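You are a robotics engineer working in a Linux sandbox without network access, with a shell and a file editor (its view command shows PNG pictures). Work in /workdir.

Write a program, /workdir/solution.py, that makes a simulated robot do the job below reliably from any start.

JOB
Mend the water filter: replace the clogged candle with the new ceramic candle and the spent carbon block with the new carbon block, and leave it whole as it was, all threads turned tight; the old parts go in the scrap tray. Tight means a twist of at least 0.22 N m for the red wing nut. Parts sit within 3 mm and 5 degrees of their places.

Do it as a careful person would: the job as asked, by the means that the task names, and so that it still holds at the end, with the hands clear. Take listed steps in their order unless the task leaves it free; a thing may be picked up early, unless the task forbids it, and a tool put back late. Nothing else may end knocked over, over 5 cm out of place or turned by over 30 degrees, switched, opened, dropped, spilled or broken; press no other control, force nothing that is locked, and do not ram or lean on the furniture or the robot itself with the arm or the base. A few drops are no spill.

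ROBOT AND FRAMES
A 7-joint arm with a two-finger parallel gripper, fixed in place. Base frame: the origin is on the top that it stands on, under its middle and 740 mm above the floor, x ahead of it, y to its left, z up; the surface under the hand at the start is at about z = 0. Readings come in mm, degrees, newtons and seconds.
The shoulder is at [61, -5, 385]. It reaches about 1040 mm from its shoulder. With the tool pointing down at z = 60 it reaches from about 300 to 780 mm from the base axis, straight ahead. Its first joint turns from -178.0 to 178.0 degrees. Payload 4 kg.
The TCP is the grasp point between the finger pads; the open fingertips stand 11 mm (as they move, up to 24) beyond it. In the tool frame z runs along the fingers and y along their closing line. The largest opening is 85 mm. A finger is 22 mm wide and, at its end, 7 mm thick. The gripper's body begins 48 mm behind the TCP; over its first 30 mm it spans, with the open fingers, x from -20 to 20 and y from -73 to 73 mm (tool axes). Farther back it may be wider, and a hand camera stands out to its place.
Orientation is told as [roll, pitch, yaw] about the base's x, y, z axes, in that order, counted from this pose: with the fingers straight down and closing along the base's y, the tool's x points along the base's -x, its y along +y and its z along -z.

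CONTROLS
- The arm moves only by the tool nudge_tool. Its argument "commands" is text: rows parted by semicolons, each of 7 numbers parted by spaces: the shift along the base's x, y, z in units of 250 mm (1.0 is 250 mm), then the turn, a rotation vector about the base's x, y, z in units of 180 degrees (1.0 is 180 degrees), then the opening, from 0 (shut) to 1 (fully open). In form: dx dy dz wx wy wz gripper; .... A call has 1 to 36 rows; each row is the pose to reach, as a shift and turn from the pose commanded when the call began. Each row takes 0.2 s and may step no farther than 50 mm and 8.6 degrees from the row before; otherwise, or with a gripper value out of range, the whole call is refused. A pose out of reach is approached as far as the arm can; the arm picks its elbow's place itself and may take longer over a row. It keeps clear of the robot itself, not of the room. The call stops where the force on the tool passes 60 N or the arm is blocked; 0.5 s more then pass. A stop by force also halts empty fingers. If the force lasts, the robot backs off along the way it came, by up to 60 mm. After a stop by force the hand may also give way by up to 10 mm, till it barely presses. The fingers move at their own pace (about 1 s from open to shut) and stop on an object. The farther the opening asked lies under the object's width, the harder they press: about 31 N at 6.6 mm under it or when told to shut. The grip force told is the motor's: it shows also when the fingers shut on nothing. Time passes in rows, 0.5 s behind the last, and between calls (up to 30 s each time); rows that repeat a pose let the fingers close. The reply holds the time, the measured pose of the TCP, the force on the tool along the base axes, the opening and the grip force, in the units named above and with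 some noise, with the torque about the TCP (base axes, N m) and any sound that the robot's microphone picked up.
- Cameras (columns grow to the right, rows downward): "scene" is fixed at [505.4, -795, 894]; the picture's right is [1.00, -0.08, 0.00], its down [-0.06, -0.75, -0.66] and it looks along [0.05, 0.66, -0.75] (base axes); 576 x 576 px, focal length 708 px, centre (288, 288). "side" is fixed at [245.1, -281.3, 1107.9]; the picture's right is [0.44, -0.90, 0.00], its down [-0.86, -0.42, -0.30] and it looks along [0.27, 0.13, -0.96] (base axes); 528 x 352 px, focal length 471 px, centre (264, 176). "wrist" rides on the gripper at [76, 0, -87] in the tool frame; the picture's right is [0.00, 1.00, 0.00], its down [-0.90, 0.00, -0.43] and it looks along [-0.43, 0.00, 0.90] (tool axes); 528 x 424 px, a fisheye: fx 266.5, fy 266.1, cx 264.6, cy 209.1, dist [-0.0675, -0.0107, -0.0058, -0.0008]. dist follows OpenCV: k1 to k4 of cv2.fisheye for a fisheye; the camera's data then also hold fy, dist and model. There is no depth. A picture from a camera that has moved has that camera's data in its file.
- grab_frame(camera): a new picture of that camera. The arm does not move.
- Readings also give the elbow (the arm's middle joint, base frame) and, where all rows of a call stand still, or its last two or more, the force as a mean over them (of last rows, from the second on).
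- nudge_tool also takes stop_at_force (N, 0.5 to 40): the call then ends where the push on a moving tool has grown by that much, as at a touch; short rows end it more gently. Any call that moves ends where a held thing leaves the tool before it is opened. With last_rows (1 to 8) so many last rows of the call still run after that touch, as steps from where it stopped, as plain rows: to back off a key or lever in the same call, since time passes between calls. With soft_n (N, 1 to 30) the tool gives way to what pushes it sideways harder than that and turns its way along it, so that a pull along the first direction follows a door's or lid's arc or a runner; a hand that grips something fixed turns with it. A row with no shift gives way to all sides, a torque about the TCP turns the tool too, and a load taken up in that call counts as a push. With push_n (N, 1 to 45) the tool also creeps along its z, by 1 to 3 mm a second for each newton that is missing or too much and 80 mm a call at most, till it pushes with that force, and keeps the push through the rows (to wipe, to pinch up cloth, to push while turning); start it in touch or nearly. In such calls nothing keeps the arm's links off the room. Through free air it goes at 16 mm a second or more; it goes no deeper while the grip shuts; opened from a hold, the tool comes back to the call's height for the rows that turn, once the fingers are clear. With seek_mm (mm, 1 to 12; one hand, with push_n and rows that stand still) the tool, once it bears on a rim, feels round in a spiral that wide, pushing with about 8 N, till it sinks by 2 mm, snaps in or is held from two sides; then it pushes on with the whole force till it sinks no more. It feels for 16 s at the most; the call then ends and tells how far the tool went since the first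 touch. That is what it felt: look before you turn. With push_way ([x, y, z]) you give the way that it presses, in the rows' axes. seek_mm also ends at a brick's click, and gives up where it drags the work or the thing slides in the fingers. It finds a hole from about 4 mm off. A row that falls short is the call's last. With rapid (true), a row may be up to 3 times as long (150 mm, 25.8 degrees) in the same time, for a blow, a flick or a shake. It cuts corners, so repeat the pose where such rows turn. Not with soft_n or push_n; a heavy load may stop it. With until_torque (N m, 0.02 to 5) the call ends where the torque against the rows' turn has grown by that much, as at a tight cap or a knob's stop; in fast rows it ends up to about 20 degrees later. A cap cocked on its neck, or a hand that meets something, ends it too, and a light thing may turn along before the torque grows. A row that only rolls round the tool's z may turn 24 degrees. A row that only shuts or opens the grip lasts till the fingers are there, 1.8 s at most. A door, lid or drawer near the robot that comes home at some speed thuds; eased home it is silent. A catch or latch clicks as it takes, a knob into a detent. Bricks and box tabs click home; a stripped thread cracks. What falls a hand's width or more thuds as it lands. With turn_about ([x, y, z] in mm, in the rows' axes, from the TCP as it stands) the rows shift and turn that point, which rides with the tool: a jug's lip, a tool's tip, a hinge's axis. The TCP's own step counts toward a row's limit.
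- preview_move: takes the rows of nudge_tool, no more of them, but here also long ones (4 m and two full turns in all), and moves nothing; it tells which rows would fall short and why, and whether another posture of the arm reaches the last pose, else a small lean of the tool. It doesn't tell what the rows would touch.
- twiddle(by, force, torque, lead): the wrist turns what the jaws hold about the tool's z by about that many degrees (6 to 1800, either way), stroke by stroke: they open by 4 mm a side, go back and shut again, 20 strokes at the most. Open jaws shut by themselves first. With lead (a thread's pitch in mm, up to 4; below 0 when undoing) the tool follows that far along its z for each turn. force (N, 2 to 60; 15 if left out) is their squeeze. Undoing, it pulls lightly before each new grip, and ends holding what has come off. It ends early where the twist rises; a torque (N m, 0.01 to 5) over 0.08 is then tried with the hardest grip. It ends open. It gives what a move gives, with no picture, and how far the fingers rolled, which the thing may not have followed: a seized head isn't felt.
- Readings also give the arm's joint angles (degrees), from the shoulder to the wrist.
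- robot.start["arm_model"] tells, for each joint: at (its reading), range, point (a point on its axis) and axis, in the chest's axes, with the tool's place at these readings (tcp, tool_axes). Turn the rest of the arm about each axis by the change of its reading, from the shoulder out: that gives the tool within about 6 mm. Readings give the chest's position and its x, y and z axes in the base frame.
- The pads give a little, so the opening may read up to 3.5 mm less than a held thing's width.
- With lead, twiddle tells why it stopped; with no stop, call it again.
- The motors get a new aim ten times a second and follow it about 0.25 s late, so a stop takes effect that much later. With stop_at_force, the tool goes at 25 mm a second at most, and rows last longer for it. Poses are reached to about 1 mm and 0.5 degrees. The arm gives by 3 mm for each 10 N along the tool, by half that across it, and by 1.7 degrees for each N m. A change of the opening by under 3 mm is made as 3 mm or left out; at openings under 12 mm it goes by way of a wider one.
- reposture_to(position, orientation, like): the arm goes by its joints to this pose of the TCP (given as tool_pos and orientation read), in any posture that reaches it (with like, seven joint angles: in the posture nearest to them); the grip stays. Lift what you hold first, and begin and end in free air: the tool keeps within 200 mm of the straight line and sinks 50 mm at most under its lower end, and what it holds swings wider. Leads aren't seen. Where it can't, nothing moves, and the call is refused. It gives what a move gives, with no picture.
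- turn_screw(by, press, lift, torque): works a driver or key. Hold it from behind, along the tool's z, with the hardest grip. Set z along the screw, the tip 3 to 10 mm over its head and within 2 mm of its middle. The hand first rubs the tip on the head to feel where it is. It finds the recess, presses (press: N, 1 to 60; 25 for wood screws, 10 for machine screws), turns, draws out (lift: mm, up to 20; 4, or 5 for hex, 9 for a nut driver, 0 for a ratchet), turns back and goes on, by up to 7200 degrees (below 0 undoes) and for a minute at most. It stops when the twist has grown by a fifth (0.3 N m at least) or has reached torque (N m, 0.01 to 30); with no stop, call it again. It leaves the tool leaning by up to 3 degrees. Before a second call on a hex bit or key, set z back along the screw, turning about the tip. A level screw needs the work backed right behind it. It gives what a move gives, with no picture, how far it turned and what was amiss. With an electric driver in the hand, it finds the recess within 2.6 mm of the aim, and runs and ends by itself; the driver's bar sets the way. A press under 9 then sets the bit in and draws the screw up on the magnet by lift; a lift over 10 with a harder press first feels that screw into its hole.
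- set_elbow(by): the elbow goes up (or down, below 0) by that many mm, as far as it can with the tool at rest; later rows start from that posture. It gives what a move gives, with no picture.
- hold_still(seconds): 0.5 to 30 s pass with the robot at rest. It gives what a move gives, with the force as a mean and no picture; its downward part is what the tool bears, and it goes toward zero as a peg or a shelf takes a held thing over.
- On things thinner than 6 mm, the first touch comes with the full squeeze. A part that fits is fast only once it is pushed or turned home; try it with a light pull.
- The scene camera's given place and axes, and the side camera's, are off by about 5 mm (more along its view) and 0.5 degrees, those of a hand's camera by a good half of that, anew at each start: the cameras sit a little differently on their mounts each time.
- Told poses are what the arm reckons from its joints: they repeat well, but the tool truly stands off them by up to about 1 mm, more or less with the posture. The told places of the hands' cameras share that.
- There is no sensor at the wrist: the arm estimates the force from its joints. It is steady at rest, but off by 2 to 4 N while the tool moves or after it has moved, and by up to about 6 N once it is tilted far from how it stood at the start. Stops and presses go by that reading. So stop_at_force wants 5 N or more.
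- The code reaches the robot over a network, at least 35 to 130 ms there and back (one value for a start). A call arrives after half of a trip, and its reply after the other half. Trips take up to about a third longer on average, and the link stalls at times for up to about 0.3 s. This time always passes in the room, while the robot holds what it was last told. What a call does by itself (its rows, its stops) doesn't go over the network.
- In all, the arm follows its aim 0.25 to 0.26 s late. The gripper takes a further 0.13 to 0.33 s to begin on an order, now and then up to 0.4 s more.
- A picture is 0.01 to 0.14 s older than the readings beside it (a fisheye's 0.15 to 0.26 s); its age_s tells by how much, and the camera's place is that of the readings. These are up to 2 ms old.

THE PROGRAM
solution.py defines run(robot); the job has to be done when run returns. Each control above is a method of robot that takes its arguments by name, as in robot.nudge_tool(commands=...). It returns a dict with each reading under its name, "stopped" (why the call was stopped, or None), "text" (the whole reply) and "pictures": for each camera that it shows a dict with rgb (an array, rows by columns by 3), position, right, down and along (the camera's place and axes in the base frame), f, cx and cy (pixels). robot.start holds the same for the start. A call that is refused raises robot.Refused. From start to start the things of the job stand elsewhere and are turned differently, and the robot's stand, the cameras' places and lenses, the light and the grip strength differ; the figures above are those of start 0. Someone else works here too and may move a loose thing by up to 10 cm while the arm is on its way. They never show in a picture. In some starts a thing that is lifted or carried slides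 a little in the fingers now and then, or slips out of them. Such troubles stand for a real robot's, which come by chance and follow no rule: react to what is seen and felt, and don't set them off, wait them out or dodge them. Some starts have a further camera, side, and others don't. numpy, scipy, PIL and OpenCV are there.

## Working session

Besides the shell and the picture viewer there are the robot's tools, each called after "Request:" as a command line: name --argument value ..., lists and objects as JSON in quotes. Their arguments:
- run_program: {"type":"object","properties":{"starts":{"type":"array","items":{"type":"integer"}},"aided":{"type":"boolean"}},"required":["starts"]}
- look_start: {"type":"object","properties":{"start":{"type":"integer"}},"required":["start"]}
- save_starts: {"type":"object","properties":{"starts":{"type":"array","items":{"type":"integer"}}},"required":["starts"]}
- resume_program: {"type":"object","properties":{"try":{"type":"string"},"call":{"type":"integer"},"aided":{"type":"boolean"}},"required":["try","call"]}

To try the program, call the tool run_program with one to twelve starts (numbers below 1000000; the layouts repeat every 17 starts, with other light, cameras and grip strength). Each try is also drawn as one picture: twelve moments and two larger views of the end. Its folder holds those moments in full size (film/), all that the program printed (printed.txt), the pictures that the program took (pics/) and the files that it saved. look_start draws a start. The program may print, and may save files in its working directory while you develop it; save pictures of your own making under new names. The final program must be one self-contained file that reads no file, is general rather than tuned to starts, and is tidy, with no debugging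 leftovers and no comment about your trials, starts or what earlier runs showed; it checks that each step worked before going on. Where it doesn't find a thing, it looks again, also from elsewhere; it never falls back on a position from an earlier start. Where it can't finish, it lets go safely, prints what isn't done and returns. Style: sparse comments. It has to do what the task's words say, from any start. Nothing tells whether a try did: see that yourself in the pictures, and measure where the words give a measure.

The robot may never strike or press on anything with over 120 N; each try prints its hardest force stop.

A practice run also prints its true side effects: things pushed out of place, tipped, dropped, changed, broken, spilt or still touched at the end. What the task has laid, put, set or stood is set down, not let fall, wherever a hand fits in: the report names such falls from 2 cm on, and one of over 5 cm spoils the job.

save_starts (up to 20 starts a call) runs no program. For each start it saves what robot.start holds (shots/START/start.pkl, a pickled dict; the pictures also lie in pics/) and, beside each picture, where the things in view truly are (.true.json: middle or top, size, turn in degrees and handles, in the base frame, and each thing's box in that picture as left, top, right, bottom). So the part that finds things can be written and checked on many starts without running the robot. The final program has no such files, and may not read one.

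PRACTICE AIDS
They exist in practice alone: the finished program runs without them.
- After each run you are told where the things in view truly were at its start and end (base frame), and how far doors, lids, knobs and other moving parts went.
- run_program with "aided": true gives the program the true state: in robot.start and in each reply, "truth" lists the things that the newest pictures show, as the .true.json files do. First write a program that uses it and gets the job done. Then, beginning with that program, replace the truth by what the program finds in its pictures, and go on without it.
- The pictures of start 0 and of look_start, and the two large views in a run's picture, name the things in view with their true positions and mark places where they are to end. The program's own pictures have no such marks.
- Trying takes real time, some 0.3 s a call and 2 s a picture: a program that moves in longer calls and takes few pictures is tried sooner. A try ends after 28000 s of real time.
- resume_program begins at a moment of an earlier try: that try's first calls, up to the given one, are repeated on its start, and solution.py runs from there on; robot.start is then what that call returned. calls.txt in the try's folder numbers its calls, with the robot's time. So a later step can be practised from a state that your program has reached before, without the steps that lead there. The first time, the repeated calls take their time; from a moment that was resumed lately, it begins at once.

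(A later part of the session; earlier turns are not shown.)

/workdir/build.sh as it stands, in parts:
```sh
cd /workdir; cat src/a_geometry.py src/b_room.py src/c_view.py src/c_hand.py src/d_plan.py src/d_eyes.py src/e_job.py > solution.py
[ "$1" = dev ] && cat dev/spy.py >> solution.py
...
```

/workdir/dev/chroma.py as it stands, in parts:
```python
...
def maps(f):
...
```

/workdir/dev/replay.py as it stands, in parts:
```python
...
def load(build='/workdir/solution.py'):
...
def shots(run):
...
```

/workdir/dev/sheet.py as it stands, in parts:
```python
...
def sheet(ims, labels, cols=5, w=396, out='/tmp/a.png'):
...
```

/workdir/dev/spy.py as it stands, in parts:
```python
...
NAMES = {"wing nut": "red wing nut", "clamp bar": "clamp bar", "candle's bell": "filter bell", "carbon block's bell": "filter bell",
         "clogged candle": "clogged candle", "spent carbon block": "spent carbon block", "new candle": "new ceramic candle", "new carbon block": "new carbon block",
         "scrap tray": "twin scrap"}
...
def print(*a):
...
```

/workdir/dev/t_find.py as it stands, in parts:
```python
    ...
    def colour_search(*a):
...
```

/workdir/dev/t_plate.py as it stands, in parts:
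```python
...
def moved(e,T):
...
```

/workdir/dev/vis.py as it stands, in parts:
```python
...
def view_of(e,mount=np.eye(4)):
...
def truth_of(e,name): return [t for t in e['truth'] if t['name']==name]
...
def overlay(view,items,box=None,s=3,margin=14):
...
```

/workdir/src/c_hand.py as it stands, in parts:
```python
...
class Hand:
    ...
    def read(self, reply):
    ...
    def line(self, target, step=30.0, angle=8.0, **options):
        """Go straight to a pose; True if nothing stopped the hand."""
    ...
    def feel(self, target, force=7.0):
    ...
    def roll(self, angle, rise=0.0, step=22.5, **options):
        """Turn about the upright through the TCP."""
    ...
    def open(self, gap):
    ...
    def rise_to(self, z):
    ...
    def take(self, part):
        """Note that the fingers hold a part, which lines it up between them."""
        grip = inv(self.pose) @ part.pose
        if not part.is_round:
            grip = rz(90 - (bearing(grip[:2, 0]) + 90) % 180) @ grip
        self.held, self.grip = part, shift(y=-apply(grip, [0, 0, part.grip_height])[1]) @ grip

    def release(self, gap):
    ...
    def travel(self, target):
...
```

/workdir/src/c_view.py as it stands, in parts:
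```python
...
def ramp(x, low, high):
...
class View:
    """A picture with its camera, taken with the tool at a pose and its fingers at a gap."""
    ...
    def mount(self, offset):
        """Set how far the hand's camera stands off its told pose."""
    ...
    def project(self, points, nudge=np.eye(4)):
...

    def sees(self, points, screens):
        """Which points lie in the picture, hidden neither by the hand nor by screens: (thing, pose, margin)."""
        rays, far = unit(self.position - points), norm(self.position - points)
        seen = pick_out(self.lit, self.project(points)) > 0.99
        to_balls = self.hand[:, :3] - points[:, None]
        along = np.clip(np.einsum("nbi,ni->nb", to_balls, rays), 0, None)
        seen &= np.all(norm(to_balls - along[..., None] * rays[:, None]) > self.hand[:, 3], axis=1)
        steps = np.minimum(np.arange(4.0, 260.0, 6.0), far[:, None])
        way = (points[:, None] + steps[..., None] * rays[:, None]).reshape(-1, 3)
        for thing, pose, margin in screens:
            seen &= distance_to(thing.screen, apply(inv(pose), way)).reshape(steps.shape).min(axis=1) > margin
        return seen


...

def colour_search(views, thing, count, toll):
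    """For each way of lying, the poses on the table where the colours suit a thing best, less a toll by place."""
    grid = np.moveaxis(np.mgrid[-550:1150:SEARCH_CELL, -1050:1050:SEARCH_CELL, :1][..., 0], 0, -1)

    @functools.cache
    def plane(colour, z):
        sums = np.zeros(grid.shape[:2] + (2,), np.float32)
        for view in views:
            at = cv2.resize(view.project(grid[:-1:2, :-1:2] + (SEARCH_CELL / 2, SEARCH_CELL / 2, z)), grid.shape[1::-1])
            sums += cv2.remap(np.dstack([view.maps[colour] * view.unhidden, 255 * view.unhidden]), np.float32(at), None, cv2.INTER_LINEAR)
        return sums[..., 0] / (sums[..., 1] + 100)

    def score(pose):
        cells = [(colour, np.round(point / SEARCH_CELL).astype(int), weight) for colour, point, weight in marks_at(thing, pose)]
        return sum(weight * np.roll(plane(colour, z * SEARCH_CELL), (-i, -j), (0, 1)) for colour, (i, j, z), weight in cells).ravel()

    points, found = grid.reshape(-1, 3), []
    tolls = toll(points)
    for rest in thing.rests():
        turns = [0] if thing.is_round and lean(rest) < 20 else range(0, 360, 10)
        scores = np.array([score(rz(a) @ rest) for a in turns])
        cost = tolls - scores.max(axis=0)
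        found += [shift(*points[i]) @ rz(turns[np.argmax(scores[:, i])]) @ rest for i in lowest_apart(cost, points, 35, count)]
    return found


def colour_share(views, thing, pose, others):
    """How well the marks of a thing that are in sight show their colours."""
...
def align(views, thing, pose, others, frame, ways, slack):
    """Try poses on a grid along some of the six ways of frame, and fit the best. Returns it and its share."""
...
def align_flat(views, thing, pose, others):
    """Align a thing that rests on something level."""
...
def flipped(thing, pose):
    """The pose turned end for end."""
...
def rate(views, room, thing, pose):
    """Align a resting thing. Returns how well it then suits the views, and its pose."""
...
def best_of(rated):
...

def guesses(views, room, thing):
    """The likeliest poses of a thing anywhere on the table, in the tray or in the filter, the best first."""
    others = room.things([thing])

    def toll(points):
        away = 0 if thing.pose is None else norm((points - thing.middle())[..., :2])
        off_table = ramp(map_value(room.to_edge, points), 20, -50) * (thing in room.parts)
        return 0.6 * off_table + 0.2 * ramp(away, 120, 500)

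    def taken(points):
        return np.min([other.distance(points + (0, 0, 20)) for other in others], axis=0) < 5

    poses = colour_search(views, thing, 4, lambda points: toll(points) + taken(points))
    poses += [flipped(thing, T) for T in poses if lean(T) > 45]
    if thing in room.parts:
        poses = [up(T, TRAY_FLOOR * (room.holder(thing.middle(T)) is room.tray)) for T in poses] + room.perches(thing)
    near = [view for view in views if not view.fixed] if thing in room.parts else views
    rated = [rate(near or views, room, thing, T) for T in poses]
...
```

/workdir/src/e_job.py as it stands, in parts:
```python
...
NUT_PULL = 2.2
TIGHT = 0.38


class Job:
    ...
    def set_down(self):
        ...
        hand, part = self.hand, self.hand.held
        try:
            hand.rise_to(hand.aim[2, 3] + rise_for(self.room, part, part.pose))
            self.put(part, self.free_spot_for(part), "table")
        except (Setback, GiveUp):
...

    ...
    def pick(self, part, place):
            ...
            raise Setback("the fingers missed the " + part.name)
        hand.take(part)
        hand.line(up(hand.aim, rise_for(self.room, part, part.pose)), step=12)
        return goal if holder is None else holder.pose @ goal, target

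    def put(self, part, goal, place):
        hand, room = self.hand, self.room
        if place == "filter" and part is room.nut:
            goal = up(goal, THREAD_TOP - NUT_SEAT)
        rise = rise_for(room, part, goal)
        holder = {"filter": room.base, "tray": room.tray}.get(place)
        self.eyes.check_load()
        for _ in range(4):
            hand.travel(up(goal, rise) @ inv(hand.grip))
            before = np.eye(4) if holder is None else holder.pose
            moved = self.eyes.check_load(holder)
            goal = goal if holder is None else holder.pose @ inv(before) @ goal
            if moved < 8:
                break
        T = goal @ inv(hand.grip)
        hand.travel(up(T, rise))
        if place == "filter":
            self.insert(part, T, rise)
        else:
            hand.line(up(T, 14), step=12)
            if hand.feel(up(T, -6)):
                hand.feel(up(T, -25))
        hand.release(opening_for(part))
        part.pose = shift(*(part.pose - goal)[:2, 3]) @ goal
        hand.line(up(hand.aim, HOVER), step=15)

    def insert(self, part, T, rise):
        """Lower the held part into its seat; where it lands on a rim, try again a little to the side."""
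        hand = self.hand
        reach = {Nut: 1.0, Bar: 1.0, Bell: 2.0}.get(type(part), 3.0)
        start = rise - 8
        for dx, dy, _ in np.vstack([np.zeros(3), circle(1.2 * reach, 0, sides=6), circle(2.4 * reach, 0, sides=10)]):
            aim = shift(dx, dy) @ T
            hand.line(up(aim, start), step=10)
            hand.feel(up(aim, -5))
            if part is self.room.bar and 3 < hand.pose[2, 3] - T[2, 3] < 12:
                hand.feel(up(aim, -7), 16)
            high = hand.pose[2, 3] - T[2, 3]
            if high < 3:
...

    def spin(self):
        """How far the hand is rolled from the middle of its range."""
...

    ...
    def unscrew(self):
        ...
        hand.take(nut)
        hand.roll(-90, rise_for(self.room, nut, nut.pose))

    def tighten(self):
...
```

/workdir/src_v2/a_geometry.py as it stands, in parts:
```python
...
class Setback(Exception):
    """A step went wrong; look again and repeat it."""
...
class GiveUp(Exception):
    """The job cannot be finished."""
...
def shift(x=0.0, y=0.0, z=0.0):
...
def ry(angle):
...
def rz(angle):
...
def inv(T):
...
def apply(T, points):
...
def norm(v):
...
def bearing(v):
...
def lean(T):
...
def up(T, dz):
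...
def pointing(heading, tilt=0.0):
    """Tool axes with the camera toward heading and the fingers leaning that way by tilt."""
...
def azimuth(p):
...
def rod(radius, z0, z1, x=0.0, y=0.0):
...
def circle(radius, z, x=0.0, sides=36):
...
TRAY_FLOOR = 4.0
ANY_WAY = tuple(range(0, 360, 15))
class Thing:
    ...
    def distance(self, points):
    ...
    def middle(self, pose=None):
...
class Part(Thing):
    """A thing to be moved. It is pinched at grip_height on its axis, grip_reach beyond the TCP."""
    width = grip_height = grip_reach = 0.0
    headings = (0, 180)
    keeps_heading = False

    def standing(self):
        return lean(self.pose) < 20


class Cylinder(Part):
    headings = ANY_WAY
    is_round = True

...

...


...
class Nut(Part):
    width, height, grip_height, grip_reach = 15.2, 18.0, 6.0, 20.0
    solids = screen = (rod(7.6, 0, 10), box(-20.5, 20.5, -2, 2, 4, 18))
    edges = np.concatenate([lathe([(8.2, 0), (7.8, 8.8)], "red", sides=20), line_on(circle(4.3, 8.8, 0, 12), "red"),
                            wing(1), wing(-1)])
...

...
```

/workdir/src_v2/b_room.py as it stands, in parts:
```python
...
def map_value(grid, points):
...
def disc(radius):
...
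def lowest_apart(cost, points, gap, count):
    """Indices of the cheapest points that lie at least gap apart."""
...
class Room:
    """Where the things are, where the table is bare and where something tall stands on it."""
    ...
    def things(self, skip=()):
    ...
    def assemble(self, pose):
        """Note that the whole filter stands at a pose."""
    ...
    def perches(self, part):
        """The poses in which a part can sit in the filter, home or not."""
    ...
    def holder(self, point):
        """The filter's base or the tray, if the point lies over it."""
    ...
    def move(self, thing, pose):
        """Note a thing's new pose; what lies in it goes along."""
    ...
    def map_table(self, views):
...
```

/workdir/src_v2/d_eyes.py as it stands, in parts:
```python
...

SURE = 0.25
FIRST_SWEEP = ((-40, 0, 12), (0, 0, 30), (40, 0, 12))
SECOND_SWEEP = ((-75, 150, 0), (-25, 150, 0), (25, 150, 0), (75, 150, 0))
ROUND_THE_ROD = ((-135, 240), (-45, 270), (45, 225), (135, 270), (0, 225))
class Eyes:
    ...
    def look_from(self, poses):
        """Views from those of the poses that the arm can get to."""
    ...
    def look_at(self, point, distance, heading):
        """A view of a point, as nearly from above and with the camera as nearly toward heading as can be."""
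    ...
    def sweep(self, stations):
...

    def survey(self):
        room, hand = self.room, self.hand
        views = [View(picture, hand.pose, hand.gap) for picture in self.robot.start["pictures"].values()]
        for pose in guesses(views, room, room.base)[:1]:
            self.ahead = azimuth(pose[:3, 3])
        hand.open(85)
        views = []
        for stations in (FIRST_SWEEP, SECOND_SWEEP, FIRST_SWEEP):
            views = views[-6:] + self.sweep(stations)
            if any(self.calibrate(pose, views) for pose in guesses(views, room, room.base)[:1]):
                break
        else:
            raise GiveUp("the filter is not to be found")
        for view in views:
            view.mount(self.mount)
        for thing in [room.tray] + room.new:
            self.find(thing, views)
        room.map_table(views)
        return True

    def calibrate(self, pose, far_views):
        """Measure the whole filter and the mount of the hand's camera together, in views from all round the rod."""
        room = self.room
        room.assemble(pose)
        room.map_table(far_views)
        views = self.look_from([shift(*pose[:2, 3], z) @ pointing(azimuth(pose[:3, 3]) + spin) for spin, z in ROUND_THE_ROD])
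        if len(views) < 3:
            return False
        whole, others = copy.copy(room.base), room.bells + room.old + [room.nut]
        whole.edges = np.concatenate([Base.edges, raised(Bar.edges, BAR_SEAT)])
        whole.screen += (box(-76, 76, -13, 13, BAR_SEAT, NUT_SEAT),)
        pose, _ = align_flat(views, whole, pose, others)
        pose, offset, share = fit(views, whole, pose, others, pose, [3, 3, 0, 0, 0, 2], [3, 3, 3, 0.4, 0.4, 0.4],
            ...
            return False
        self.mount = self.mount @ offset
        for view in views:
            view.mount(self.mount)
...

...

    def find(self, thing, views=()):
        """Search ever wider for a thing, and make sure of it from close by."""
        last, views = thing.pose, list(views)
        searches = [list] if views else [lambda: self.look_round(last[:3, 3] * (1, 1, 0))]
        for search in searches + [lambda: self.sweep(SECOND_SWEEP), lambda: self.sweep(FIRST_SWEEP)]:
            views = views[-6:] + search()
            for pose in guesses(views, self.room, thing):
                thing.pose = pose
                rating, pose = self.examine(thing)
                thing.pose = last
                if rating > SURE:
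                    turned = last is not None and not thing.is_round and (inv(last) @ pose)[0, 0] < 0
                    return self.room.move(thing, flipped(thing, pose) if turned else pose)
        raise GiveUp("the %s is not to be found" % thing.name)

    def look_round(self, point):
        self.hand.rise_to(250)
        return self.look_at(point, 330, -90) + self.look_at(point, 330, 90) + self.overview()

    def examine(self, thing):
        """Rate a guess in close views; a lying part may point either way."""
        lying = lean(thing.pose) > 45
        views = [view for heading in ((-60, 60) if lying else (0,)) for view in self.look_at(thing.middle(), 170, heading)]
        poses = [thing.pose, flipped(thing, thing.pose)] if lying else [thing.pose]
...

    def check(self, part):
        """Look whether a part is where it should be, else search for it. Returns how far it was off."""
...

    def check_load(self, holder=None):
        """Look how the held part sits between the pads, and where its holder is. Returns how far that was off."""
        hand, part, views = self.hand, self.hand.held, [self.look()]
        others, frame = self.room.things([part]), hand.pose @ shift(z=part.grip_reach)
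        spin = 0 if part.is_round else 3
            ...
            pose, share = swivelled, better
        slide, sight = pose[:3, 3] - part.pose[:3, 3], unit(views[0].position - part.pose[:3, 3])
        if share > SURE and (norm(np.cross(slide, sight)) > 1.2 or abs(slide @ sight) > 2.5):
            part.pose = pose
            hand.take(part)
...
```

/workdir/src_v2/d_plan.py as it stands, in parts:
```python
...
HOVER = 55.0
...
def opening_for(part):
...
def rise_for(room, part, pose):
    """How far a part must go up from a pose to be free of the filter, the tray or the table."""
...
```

View /tmp/a.png

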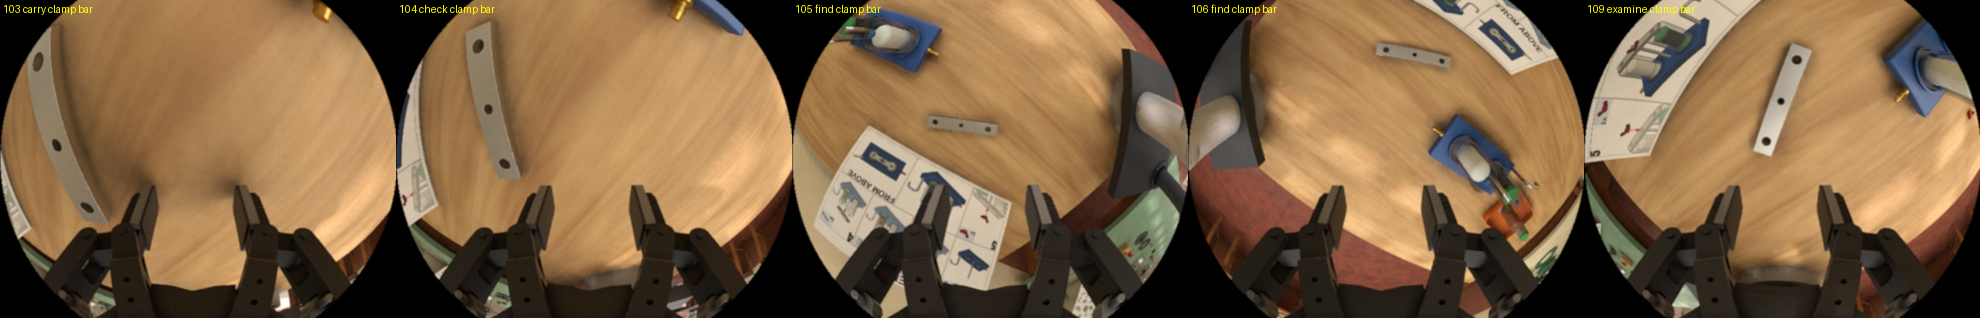

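```bash
cd /workdir && cat > dev/ed.py <<'EOF'
def sub(f,a,b):
    f='/workdir/src/'+f; s=open(f).read(); assert s.count(a)==1,(f,a[:60],s.count(a)); open(f,'w').write(s.replace(a,b))
def between(f,a,b,new):
    f='/workdir/src/'+f; s=open(f).read(); assert s.count(a)==1,(f,a,s.count(a)); i=s.index(a); j=s.index(b,i) if b else len(s); open(f,'w').write(s[:i]+new+s[j:])
EOF
python3 - <<'EOF'
exec(open('/workdir/dev/ed.py').read())
V='c_view.py'
sub(V,'''    def sees(self, points, screens):''','''    def uncovered(self, things):
        """The pixels that show neither the hand nor one of some things."""
        mask = np.ones_like(self.unhidden)
        for thing in things:
            at = np.clip(self.project(apply(thing.pose, thing.edges["point"])), -1e4, 1e4)
            cv2.fillConvexPoly(mask, cv2.convexHull(at.astype(np.int32)), 0)
        return cv2.erode(mask, disc(2)) * self.unhidden

    def sees(self, points, screens):''')
sub(V,"def colour_search(views, thing, count, toll):","def colour_search(views, thing, known, toll):")
sub(V,''', :1][..., 0], 0, -1)

''',''', :1][..., 0], 0, -1)
    masks = [view.uncovered(known) for view in views]

''')
sub(V,"        for view in views:\n            at = cv2.resize","        for view, mask in zip(views, masks):\n            at = cv2.resize")
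sub(V,"np.dstack([view.maps[colour] * view.unhidden, 255 * view.unhidden])","np.dstack([view.maps[colour] * mask, 255 * mask])")
sub(V,"lowest_apart(cost, points, 35, count)]","lowest_apart(cost, points, 35, 6)]")
between(V,"def guesses(views, room, thing):",None,'''def rate_held(views, room, part, tool):
    """Align a part between the pads, where it may have slid down or swivelled. Returns its share and its pose."""
    others, spin = room.things([part]), 0 if part.is_round else 3
    frame = tool @ shift(z=part.grip_reach) @ ry(bearing(-tool[2, [2, 0]]))
    slid = [shift(*frame[:3, 2] * drop) @ part.pose for drop in range(0, 37 if part.is_round else 1, 12)]
    fits = [align(views, part, T, others, frame, (0, 2), [2, 0.5, 4, 0, 0, spin]) for T in slid]
    pose, share = max(fits, key=lambda found: found[1] - 0.003 * norm((found[0] - part.pose)[:3, 3]))
    swivelled, better = align(views, part, pose, others, frame, (0, 2, 4), [2, 0.5, 4, 0, 2, spin])
    return (better, swivelled) if better > share + 0.1 else (share, pose)


def guesses(views, room, thing):
    """The likeliest poses of a thing anywhere on the table, in the tray or in the filter, the best first."""
    others, is_part = room.things([thing]), thing in room.parts
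    views = [view for view in views if not (is_part and view.fixed)]
    if not views:
        return []

    def toll(points):
        away = 0 if thing.pose is None else norm((points - thing.middle())[..., :2])
        return 0.6 * is_part * ramp(map_value(room.to_edge, points), 20, -50) + 0.2 * ramp(away, 120, 500)

    def taken(points):
        return np.min([other.distance(points + (0, 0, 20)) for other in others], axis=0) < 5

    poses = colour_search(views, thing, room.things([thing, room.stand, room.tray]), lambda points: toll(points) + taken(points))
    poses += [flipped(thing, T) for T in poses if lean(T) > 45]
    if thing.pose is not None:
        poses.append(shift(*thing.pose[:2, 3]) @ rz(bearing(thing.pose[:2, 0])))
    if is_part:
        poses = [up(T, TRAY_FLOOR * (room.holder(thing.middle(T)) is room.tray)) for T in poses] + room.perches(thing)
    rated = [rate(views, room, thing, T) for T in poses]
    worth = [rating * (0.5 + colour_share(views, thing, T, others)) * (1 - toll(thing.middle(T)[None])[0]) for rating, T in rated]
    cost = np.where(np.greater(worth, 0.05), np.negative(worth), np.inf)
    return [rated[i][1] for i in lowest_apart(cost, np.array([thing.middle(T) for _, T in rated]), 15, 3)]
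''')
EOF
cat > dev/t_held2.py <<'EOF'
exec(open('/workdir/dev/t_find.py').read().split("if __name__")[0])
out=[]
for r in sorted(glob.glob('/workdir/runs/'+sys.argv[2]+'_*'))[int(sys.argv[1])::2]:
    if not os.path.exists(r+'/log.jsonl'): continue
    for e in shots(r):
        if not e['tag'].startswith('check_load'): continue
        room=Room(); names={t.name:t for t in [room.base,room.tray]+room.parts}
        for k,v in e['room'].items():
            if k in names: names[k].pose=np.array(v)
        part=names[e['held']]; ts=truth_of(e,NAMES[part.name])
        if not ts: continue
        t=min(ts,key=lambda t:norm(part.middle()-t['centre']))
        t0=time.time(); sh,P=rate_held([view_of(e,np.array(e['mount']))],room,part,np.array(e['pose']))
        out.append((r[-11:],e['call'],part.name,round(float(sh),2),(part.middle()-t['centre']).round(1).tolist(),(part.middle(P)-t['centre']).round(1).tolist(),t['tilt'],round(lean(P)),time.time()-t0))
pickle.dump(out,open('/tmp/held%s.pkl'%sys.argv[1],'wb'))
EOF
cat > dev/t_held2_stat.py <<'EOF'
import pickle,numpy as np
o=pickle.load(open('/tmp/held0.pkl','rb'))+pickle.load(open('/tmp/held1.pkl','rb'))
n=np.linalg.norm
for k in sorted({e[2] for e in o}):
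    E=[e for e in o if e[2]==k]; print(k,len(E),'share min %.2f med %.2f'%(min(e[3] for e in E),np.median([e[3] for e in E])),'prior %.1f new %.1f'%(np.median([n(e[4]) for e in E]),np.median([n(e[5]) for e in E])),'t %.1f'%np.mean([e[8] for e in E]))
for e in o:
    if n(e[4])>3 or n(e[5])>2.6: print(e[:8])
EOF
(python3 dev/t_held2.py 0 '02[12]' & python3 dev/t_held2.py 1 '02[12]'; wait); python3 dev/t_held2_stat.py
```

```text
candle's bell 80 share min 0.39 med 0.57 prior 0.7 new 0.7 t 0.2
carbon block's bell 84 share min 0.36 med 0.59 prior 0.7 new 0.8 t 0.2
clamp bar 77 share min 0.75 med 0.80 prior 0.8 new 0.7 t 0.2
clogged candle 38 share min 0.63 med 0.71 prior 1.1 new 1.3 t 0.2
new candle 44 share min 0.41 med 0.61 prior 1.3 new 1.4 t 0.2
new carbon block 40 share min 0.49 med 0.57 prior 0.7 new 0.7 t 0.3
spent carbon block 38 share min 0.44 med 0.55 prior 0.8 new 1.0 t 0.3
wing nut 76 share min 0.09 med 0.46 prior 0.8 new 1.4 t 0.1
('021_start38', 112, 'wing nut', 0.11, [1.5, -1.7, -0.9], [2.2, -1.2, -2.2], 1, 0)
('021_start38', 117, 'wing nut', 0.09, [1.3, -0.9, -1.1], [-4.9, 1.6, 1.6], 1, 0)
('021_start38', 306, 'new carbon block', 0.52, [0.3, -1.3, 6.3], [-0.4, -0.9, 0.1], 0, 0)
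('021_start44', 348, 'spent carbon block', 0.49, [-0.1, -0.3, 5.2], [-0.3, -0.1, 0.1], 0, 0)
('022_start20', 451, "carbon block's bell", 0.37, [1.8, -0.4, 3.2], [-6.9, 1.1, -4.9], 4, 1)
('022_start20', 456, "carbon block's bell", 0.36, [-4.7, 5.0, -4.5], [-6.4, 6.8, -13.5], 5, 0)
('022_start48', 115, 'wing nut', 0.11, [0.3, 0.3, 3.4], [-0.1, 0.9, 8.6], 0, 0)
('022_start48', 119, 'wing nut', 0.09, [0.7, 0.4, 4.0], [1.6, 0.7, 11.1], 0, 0)
('022_start50', 448, "candle's bell", 0.58, [-0.1, -1.8, 4.7], [0.4, -0.7, 0.1], 1, 0)
('022_start50', 579, "carbon block's bell", 0.62, [0.5, -0.8, 25.2], [0.6, -0.9, -0.7], 0, 0)
('022_start50', 585, "carbon block's bell", 0.6, [-0.7, 1.1, 32.5], [0.9, -0.7, -0.2], 1, 2)
('022_start50', 641, "carbon block's bell", 0.6, [0.9, 0.1, 30.6], [1.2, -0.3, -1.1], 1, 1)
('022_start50', 646, "carbon block's bell", 0.68, [-2.5, -10.0, 26.6], [0.4, 0.2, -0.3], 0, 0)
('022_start50', 684, "carbon block's bell", 0.56, [2.3, -1.5, 3.0], [1.5, -1.2, 0.0], 0, 0)
('022_start50', 742, 'clamp bar', 0.8, [0.7, -0.8, 5.1], [1.1, -1.0, -0.4], 0, 0)
('022_start52', 117, 'wing nut', 0.1, [-0.0, -0.3, -0.2], [-4.4, 0.6, 4.7], 0, 0)
('022_start54', 122, 'wing nut', 0.12, [0.3, -0.1, 0.0], [-1.9, 0.9, -3.9], 0, 0)
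('021_start35', 117, 'wing nut', 0.23, [0.2, -0.1, -0.1], [-1.5, 1.1, -2.3], 0, 0)
('021_start41', 148, 'wing nut', 0.13, [0.0, 0.1, -0.2], [-6.2, 2.3, 1.6], 0, 0)
('021_start47', 53, 'new candle', 0.47, [0.6, -0.3, 3.9], [-0.1, -0.3, -1.3], 1, 0)
('021_start47', 139, 'wing nut', 0.2, [-0.6, 0.3, 1.2], [-1.5, 1.9, -2.3], 1, 0)
('021_start47', 435, 'wing nut', 0.47, [-0.5, 0.1, 3.1], [0.1, -0.2, 1.0], 0, 0)
('022_start26', 125, 'wing nut', 0.17, [-0.1, 2.0, 0.2], [-2.3, 2.9, -3.5], 0, 0)
```

```bash
cd /workdir && cat > /tmp/s.py <<'EOF'
exec(open('/workdir/dev/vis.py').read())
ims=[];L=[]
for r,c in (('021_start38',112),('022_start48',115),('022_start52',117),('022_start54',122),('021_start41',148)):
    e=next(e for e in shots('/workdir/runs/'+r) if e['call']==c)
    n=Nut('n',np.array(e['room']['wing nut'])); t=truth_of(e,'red wing nut')[0]
    ims.append(overlay(view_of(e,np.array(e['mount'])),[(n,n.pose,[])],margin=25).resize((380,380))); L.append('%s dyaw %.0f gap %.1f'%(r,(t['yaw']-bearing(n.pose[:2,0])+90)%180-90,e['gap']))
sheet(ims,L,5,380)
EOF
python3 /tmp/s.py
```

```text
(no output)
```

View /tmp/a.png

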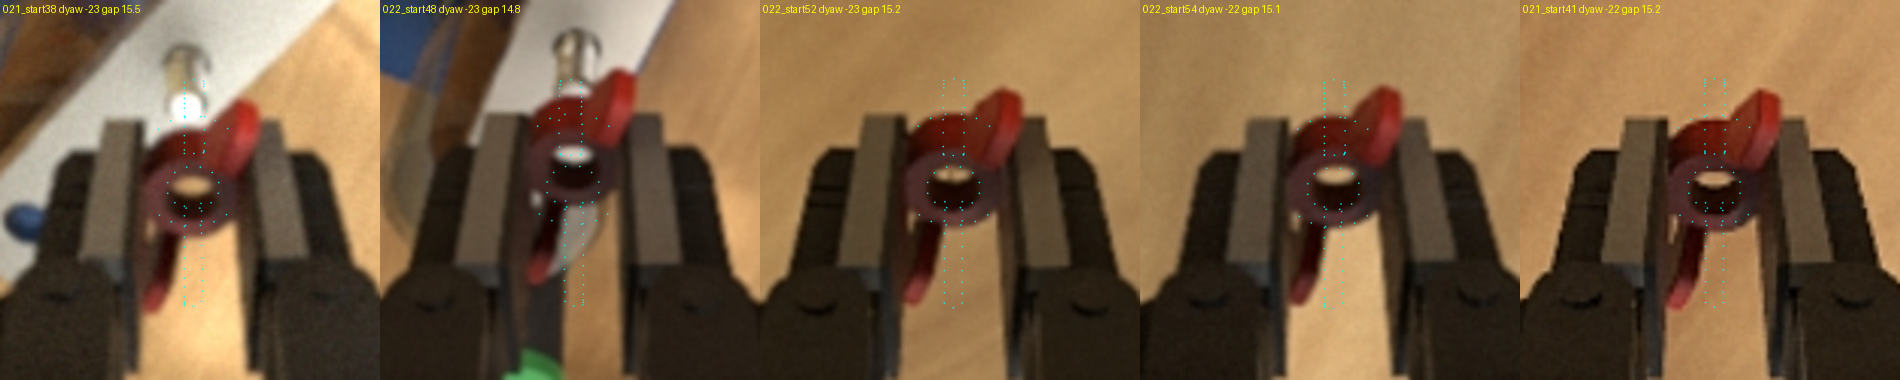

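```bash
cd /workdir && python3 - <<'EOF'
exec(open('/workdir/dev/ed.py').read())
G,V,H,E,J='a_geometry.py','c_view.py','c_hand.py','d_eyes.py','e_job.py'
sub(G,'''    """A thing to be moved. It is pinched at grip_height on its axis, grip_reach beyond the TCP."""
    width = grip_height = grip_reach = 0.0
    headings = (0, 180)
''','''    """A thing to be moved. It is pinched at grip_height on its axis, grip_reach beyond the TCP.

    slides and spins tell how far it may sink and turn between the pads without falling.
    """
    width = grip_height = grip_reach = 0.0
    headings, slides, spins = (0, 180), (0,), (0,)
''')
sub(G,'''    headings = ANY_WAY
    is_round''','''    headings, slides = ANY_WAY, (0, 12, 24, 36)
    is_round''')
sub(G,'''15.2, 18.0, 6.0, 20.0
''','''15.2, 18.0, 6.0, 20.0
    spins = (0, -11, 11, -22, 22)
''')
sub(V,"    slid = [shift(*frame[:3, 2] * drop) @ part.pose for drop in range(0, 37 if part.is_round else 1, 12)]\n    fits = [align(views, part, T, others, frame, (0, 2), [2, 0.5, 4, 0, 0, spin]) for T in slid]",
"    starts = [shift(*frame[:3, 2] * slide) @ part.pose @ rz(angle) for slide in part.slides for angle in part.spins]\n    fits = [align(views, part, T, others, frame, (0, 2), [2, 0.5, 4, 0, 0, spin]) for T in starts]")
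sub(H,"        if not part.is_round:\n            grip = rz","        if part is self.room.bar:\n            grip = rz")
between(E,"    def survey(self):","    def calibrate",'''    def survey(self):
        room, hand = self.room, self.hand
        views = [View(picture, hand.pose, hand.gap) for picture in self.robot.start["pictures"].values()]
        for pose in guesses(views, room, room.base)[:1]:
            self.ahead = azimuth(pose[:3, 3])
        hand.open(85)
        views, near = [], []
        for stations in (FIRST_SWEEP, SECOND_SWEEP, FIRST_SWEEP):
            views = views[-6:] + self.sweep(stations)
            for pose in guesses(views, room, room.base)[:1]:
                room.assemble(pose)
                room.map_table(views)
                near = self.look_from([shift(*pose[:2, 3], z) @ pointing(azimuth(pose[:3, 3]) + spin) for spin, z in ROUND_THE_ROD])
            if len(near) >= 3 and self.calibrate(near):
                break
        else:
            raise GiveUp("the filter is not to be found")
        for view in views + near:
            view.mount(self.mount)
        self.find(room.tray, views + near)
        room.map_table(views)
        for part in room.new:
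            self.find(part, views + near)
        room.map_table(views)
        return True

''')
between(E,"    def calibrate","        whole, others",'''    def calibrate(self, views):
        """Measure the whole filter and the mount of the hand's camera together, in views from all round the rod."""
        room = self.room
''')
sub(E,"pose, _ = align_flat(views, whole, pose, others)","pose, _ = align_flat(views, whole, whole.pose, others)")
sub(E,'''        self.mount = self.mount @ offset
        for view in views:''','''        self.mount = inv(views[0].told) @ views[0].camera @ offset
        for view in views:''')
between(E,"    def find(self, thing","    def examine",'''    def find(self, thing, views=()):
        """Search ever wider for a thing, and make sure of it from close by."""
        last, views, best = thing.pose, list(views), (0.0, None)
        searches = [list] if views else [lambda: self.look_round(last[:3, 3] * (1, 1, 0))]
        for search in searches + [lambda: self.sweep(SECOND_SWEEP), lambda: self.sweep(FIRST_SWEEP)]:
            if best[0] < CERTAIN:
                views = (views + search())[-12:]
                for pose in guesses(views, self.room, thing):
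                    if best[0] < CERTAIN:
                        best = best_of([best, self.examine(thing, pose)])
        rating, pose = best
        if rating < SURE:
            raise GiveUp("the %s is not to be found" % thing.name)
        if last is not None and max(lean(last), lean(pose)) < 20:
            turned = bearing((inv(pose) @ last)[:2, 0])
            pose = pose @ rz(turned if thing.is_round else 180 * round(turned / 180))
        self.room.move(thing, pose)

    def look_round(self, point):
        self.hand.rise_to(250)
        return self.look_at(point, 330, -90) + self.look_at(point, 330, 90)

''')
between(E,"    def examine","    def check(self",'''    def examine(self, thing, pose):
        """Rate a guess in close views; a lying part may point either way."""
        lying, last, thing.pose = lean(pose) > 45, thing.pose, pose
        try:
            views = [view for heading in ((-60, 60) if lying else (0,)) for view in self.look_at(thing.middle(), 170, heading)]
        finally:
            thing.pose = last
        poses = [pose, flipped(thing, pose)] if lying else [pose]
        return best_of([rate(views, self.room, thing, T) for T in poses]) if views else (0.0, pose)

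''')
between(E,"        others, frame = self.room.things([part]), hand.pose","        slide, sight",'''        share, pose = rate_held(views, self.room, part, hand.pose)
''')
sub(E,'''        if share > SURE and (norm(np.cross(slide, sight)) > 1.2 or abs(slide @ sight) > 2.5):
''','''        spun = abs(bearing((inv(part.pose) @ pose)[:2, 0])) > 8
        if share > SURE and (norm(np.cross(slide, sight)) > 1.2 or abs(slide @ sight) > 2.5 or spun):
''')
sub(E,"SURE = 0.25\n","SURE, CERTAIN = 0.25, 0.42\n")
sub(J,'''            hand.rise_to(hand.aim[2, 3] + rise_for(self.room, part, part.pose))
            self.put''','''            self.lift(part)
            self.put''')
sub(J,'''        hand.take(part)
        hand.line(up(hand.aim, rise_for(self.room, part, part.pose)), step=12)
        return goal if holder is None else holder.pose @ goal, target
''','''        hand.take(part)
        origin, taken = part.pose, hand.grip
        self.lift(part)
        if norm((hand.grip - taken)[:3, 3]) > MOST_SLIDE:
            self.lower(part, origin)
            raise Setback("the %s hangs too loosely" % part.name)
        return goal if holder is None else holder.pose @ goal, target

    def lift(self, part):
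        """Raise the held part till it is seen to hang free."""
        free = part.pose[2, 3] + rise_for(self.room, part, part.pose)
        for _ in range(3):
            self.hand.line(up(self.hand.aim, free - part.pose[2, 3]), step=12)
            self.eyes.check_load()
            if part.pose[2, 3] > free - 4:
                break

    def lower(self, part, goal):
        """Lower the held part till it rests, let go and draw the hand up."""
        hand = self.hand
        if hand.feel(up(goal @ inv(hand.grip), -6)):
            hand.feel(up(hand.aim, -20))
        self.let_go(part, goal)

    def let_go(self, part, goal):
        hand = self.hand
        hand.release(opening_for(part))
        part.pose = shift(*(part.pose - goal)[:2, 3]) @ goal
        hand.line(up(hand.aim, HOVER), step=15)
''')
sub(J,'''.get(place)
        self.eyes.check_load()
''','''.get(place)
''')
between(J,"        T = goal @ inv(hand.grip)\n","    def spin(self)",'''        hand.travel(up(goal, rise) @ inv(hand.grip))
        if place == "filter":
            self.insert(part, goal, rise)
        else:
            self.lower(part, goal)

    def insert(self, part, goal, rise):
        """Lower the held part into its seat; where it lands on a rim, try again a little to the side."""
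        hand = self.hand
        reach = {Nut: 1.0, Bar: 1.0, Bell: 2.0}.get(type(part), 3.0)

        def high():
            return part.pose[2, 3] - goal[2, 3]

        start = rise - 8
        for dx, dy, _ in np.vstack([np.zeros(3), circle(1.2 * reach, 0, sides=6), circle(2.4 * reach, 0, sides=10)]):
            aim = shift(dx, dy) @ goal @ inv(hand.grip)
            hand.line(up(aim, start), step=10)
            hand.feel(up(aim, -5))
            if high() > 2.5:
                self.eyes.check_load()
            if part is self.room.bar and 2.5 < high() < 12:
                hand.feel(up(hand.aim, -high() - 7), 16)
            if high() < 2.5:
                return self.let_go(part, goal)
            start = high() + 4
            hand.line(up(hand.aim, 4), step=10)
        raise Setback("the %s does not go into its seat" % part.name)

''')
sub(J,'''        hand.roll(-90, rise_for(self.room, nut, nut.pose))
''','''        hand.roll(-90, 10)
        self.lift(nut)
''')
sub(J,"TIGHT = 0.38\n","TIGHT = 0.38\nMOST_SLIDE = 14.0\n")
EOF
grep -n "def rise_for" -A8 src/d_plan.py; sed -i 's/def examine_dummy//' dev/spy.py; sh build.sh dev; (python3 dev/t_held2.py 0 '02[12]' & python3 dev/t_held2.py 1 '02[12]'; wait); python3 dev/t_held2_stat.py | grep nut
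```

```text
45:def rise_for(room, part, pose):
46-    """How far a part must go up from a pose to be free of the filter, the tray or the table."""
47-    on_base = apply(inv(room.base.pose), pose[:3, 3])
48-    if abs(on_base[0]) > 105 or abs(on_base[1]) > 55 or lean(pose) > 30:
49-        return HOVER
50-    clear_at = {Nut: ROD_TOP + 14, Bar: ROD_TOP + 14, Bell: 154.0}.get(type(part), SPIGOT_TOP + 25)
51-    return max(clear_at - pose[2, 3], 25.0)
52-
53-
wing nut 76 share min 0.32 med 0.47 prior 0.8 new 1.2 t 0.2
('022_start48', 115, 'wing nut', 0.46, [0.3, 0.3, 3.4], [1.2, -0.2, 0.4], 0, 0)
('022_start48', 119, 'wing nut', 0.45, [0.7, 0.4, 4.0], [1.2, 0.0, -0.1], 0, 0)
('021_start47', 139, 'wing nut', 0.34, [-0.6, 0.3, 1.2], [-1.9, 0.6, -1.7], 1, 0)
('021_start47', 144, 'wing nut', 0.38, [-0.2, 0.5, 0.9], [-1.5, 0.6, -2.1], 1, 0)
('021_start47', 435, 'wing nut', 0.47, [-0.5, 0.1, 3.1], [0.1, -0.2, 1.0], 0, 0)
```

```bash
cd /workdir; ls; wc -l src/*.py; cat build.sh; ls dev; ls tries 2>/dev/null | tail -20
```

```text
build.sh
build1.sh
dev
pics
runs
shots
solution.py
src
src_v1
src_v2
start0
  363 src/a_geometry.py
  149 src/b_room.py
  228 src/c_hand.py
  359 src/c_view.py
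  167 src/d_eyes.py
   88 src/d_plan.py
  332 src/e_job.py
 1686 total
cd /workdir; cat src/a_geometry.py src/b_room.py src/c_view.py src/c_hand.py src/d_plan.py src/d_eyes.py src/e_job.py > solution.py
[ "$1" = dev ] && cat dev/spy.py >> solution.py
python3 -c "exec(open('solution.py').read())"
chroma.py
col.py
e1.py
e10.py
e11.py
e12.py
e2.py
e3.py
e4.py
e5.py
e6.py
e7.py
e8.py
e9.py
ed.py
fake.py
lay.py
lib0.py
mon.sh
mont.py
mounts.pkl
replay.py
sheet.py
smp.py
spy.py
t_base.py
t_base_show.py
t_check.py
t_check_show.py
t_check_stat.py
t_find.py
t_held.py
t_held2.py
t_held2_stat.py
t_held_show.py
t_mount.py
t_moves.py
t_one.py
t_one2.py
t_plate.py
t_start.py
t_survey.py
t_tray.py
t_wall.py
truth_eyes.py
tune.py
vis.py
```

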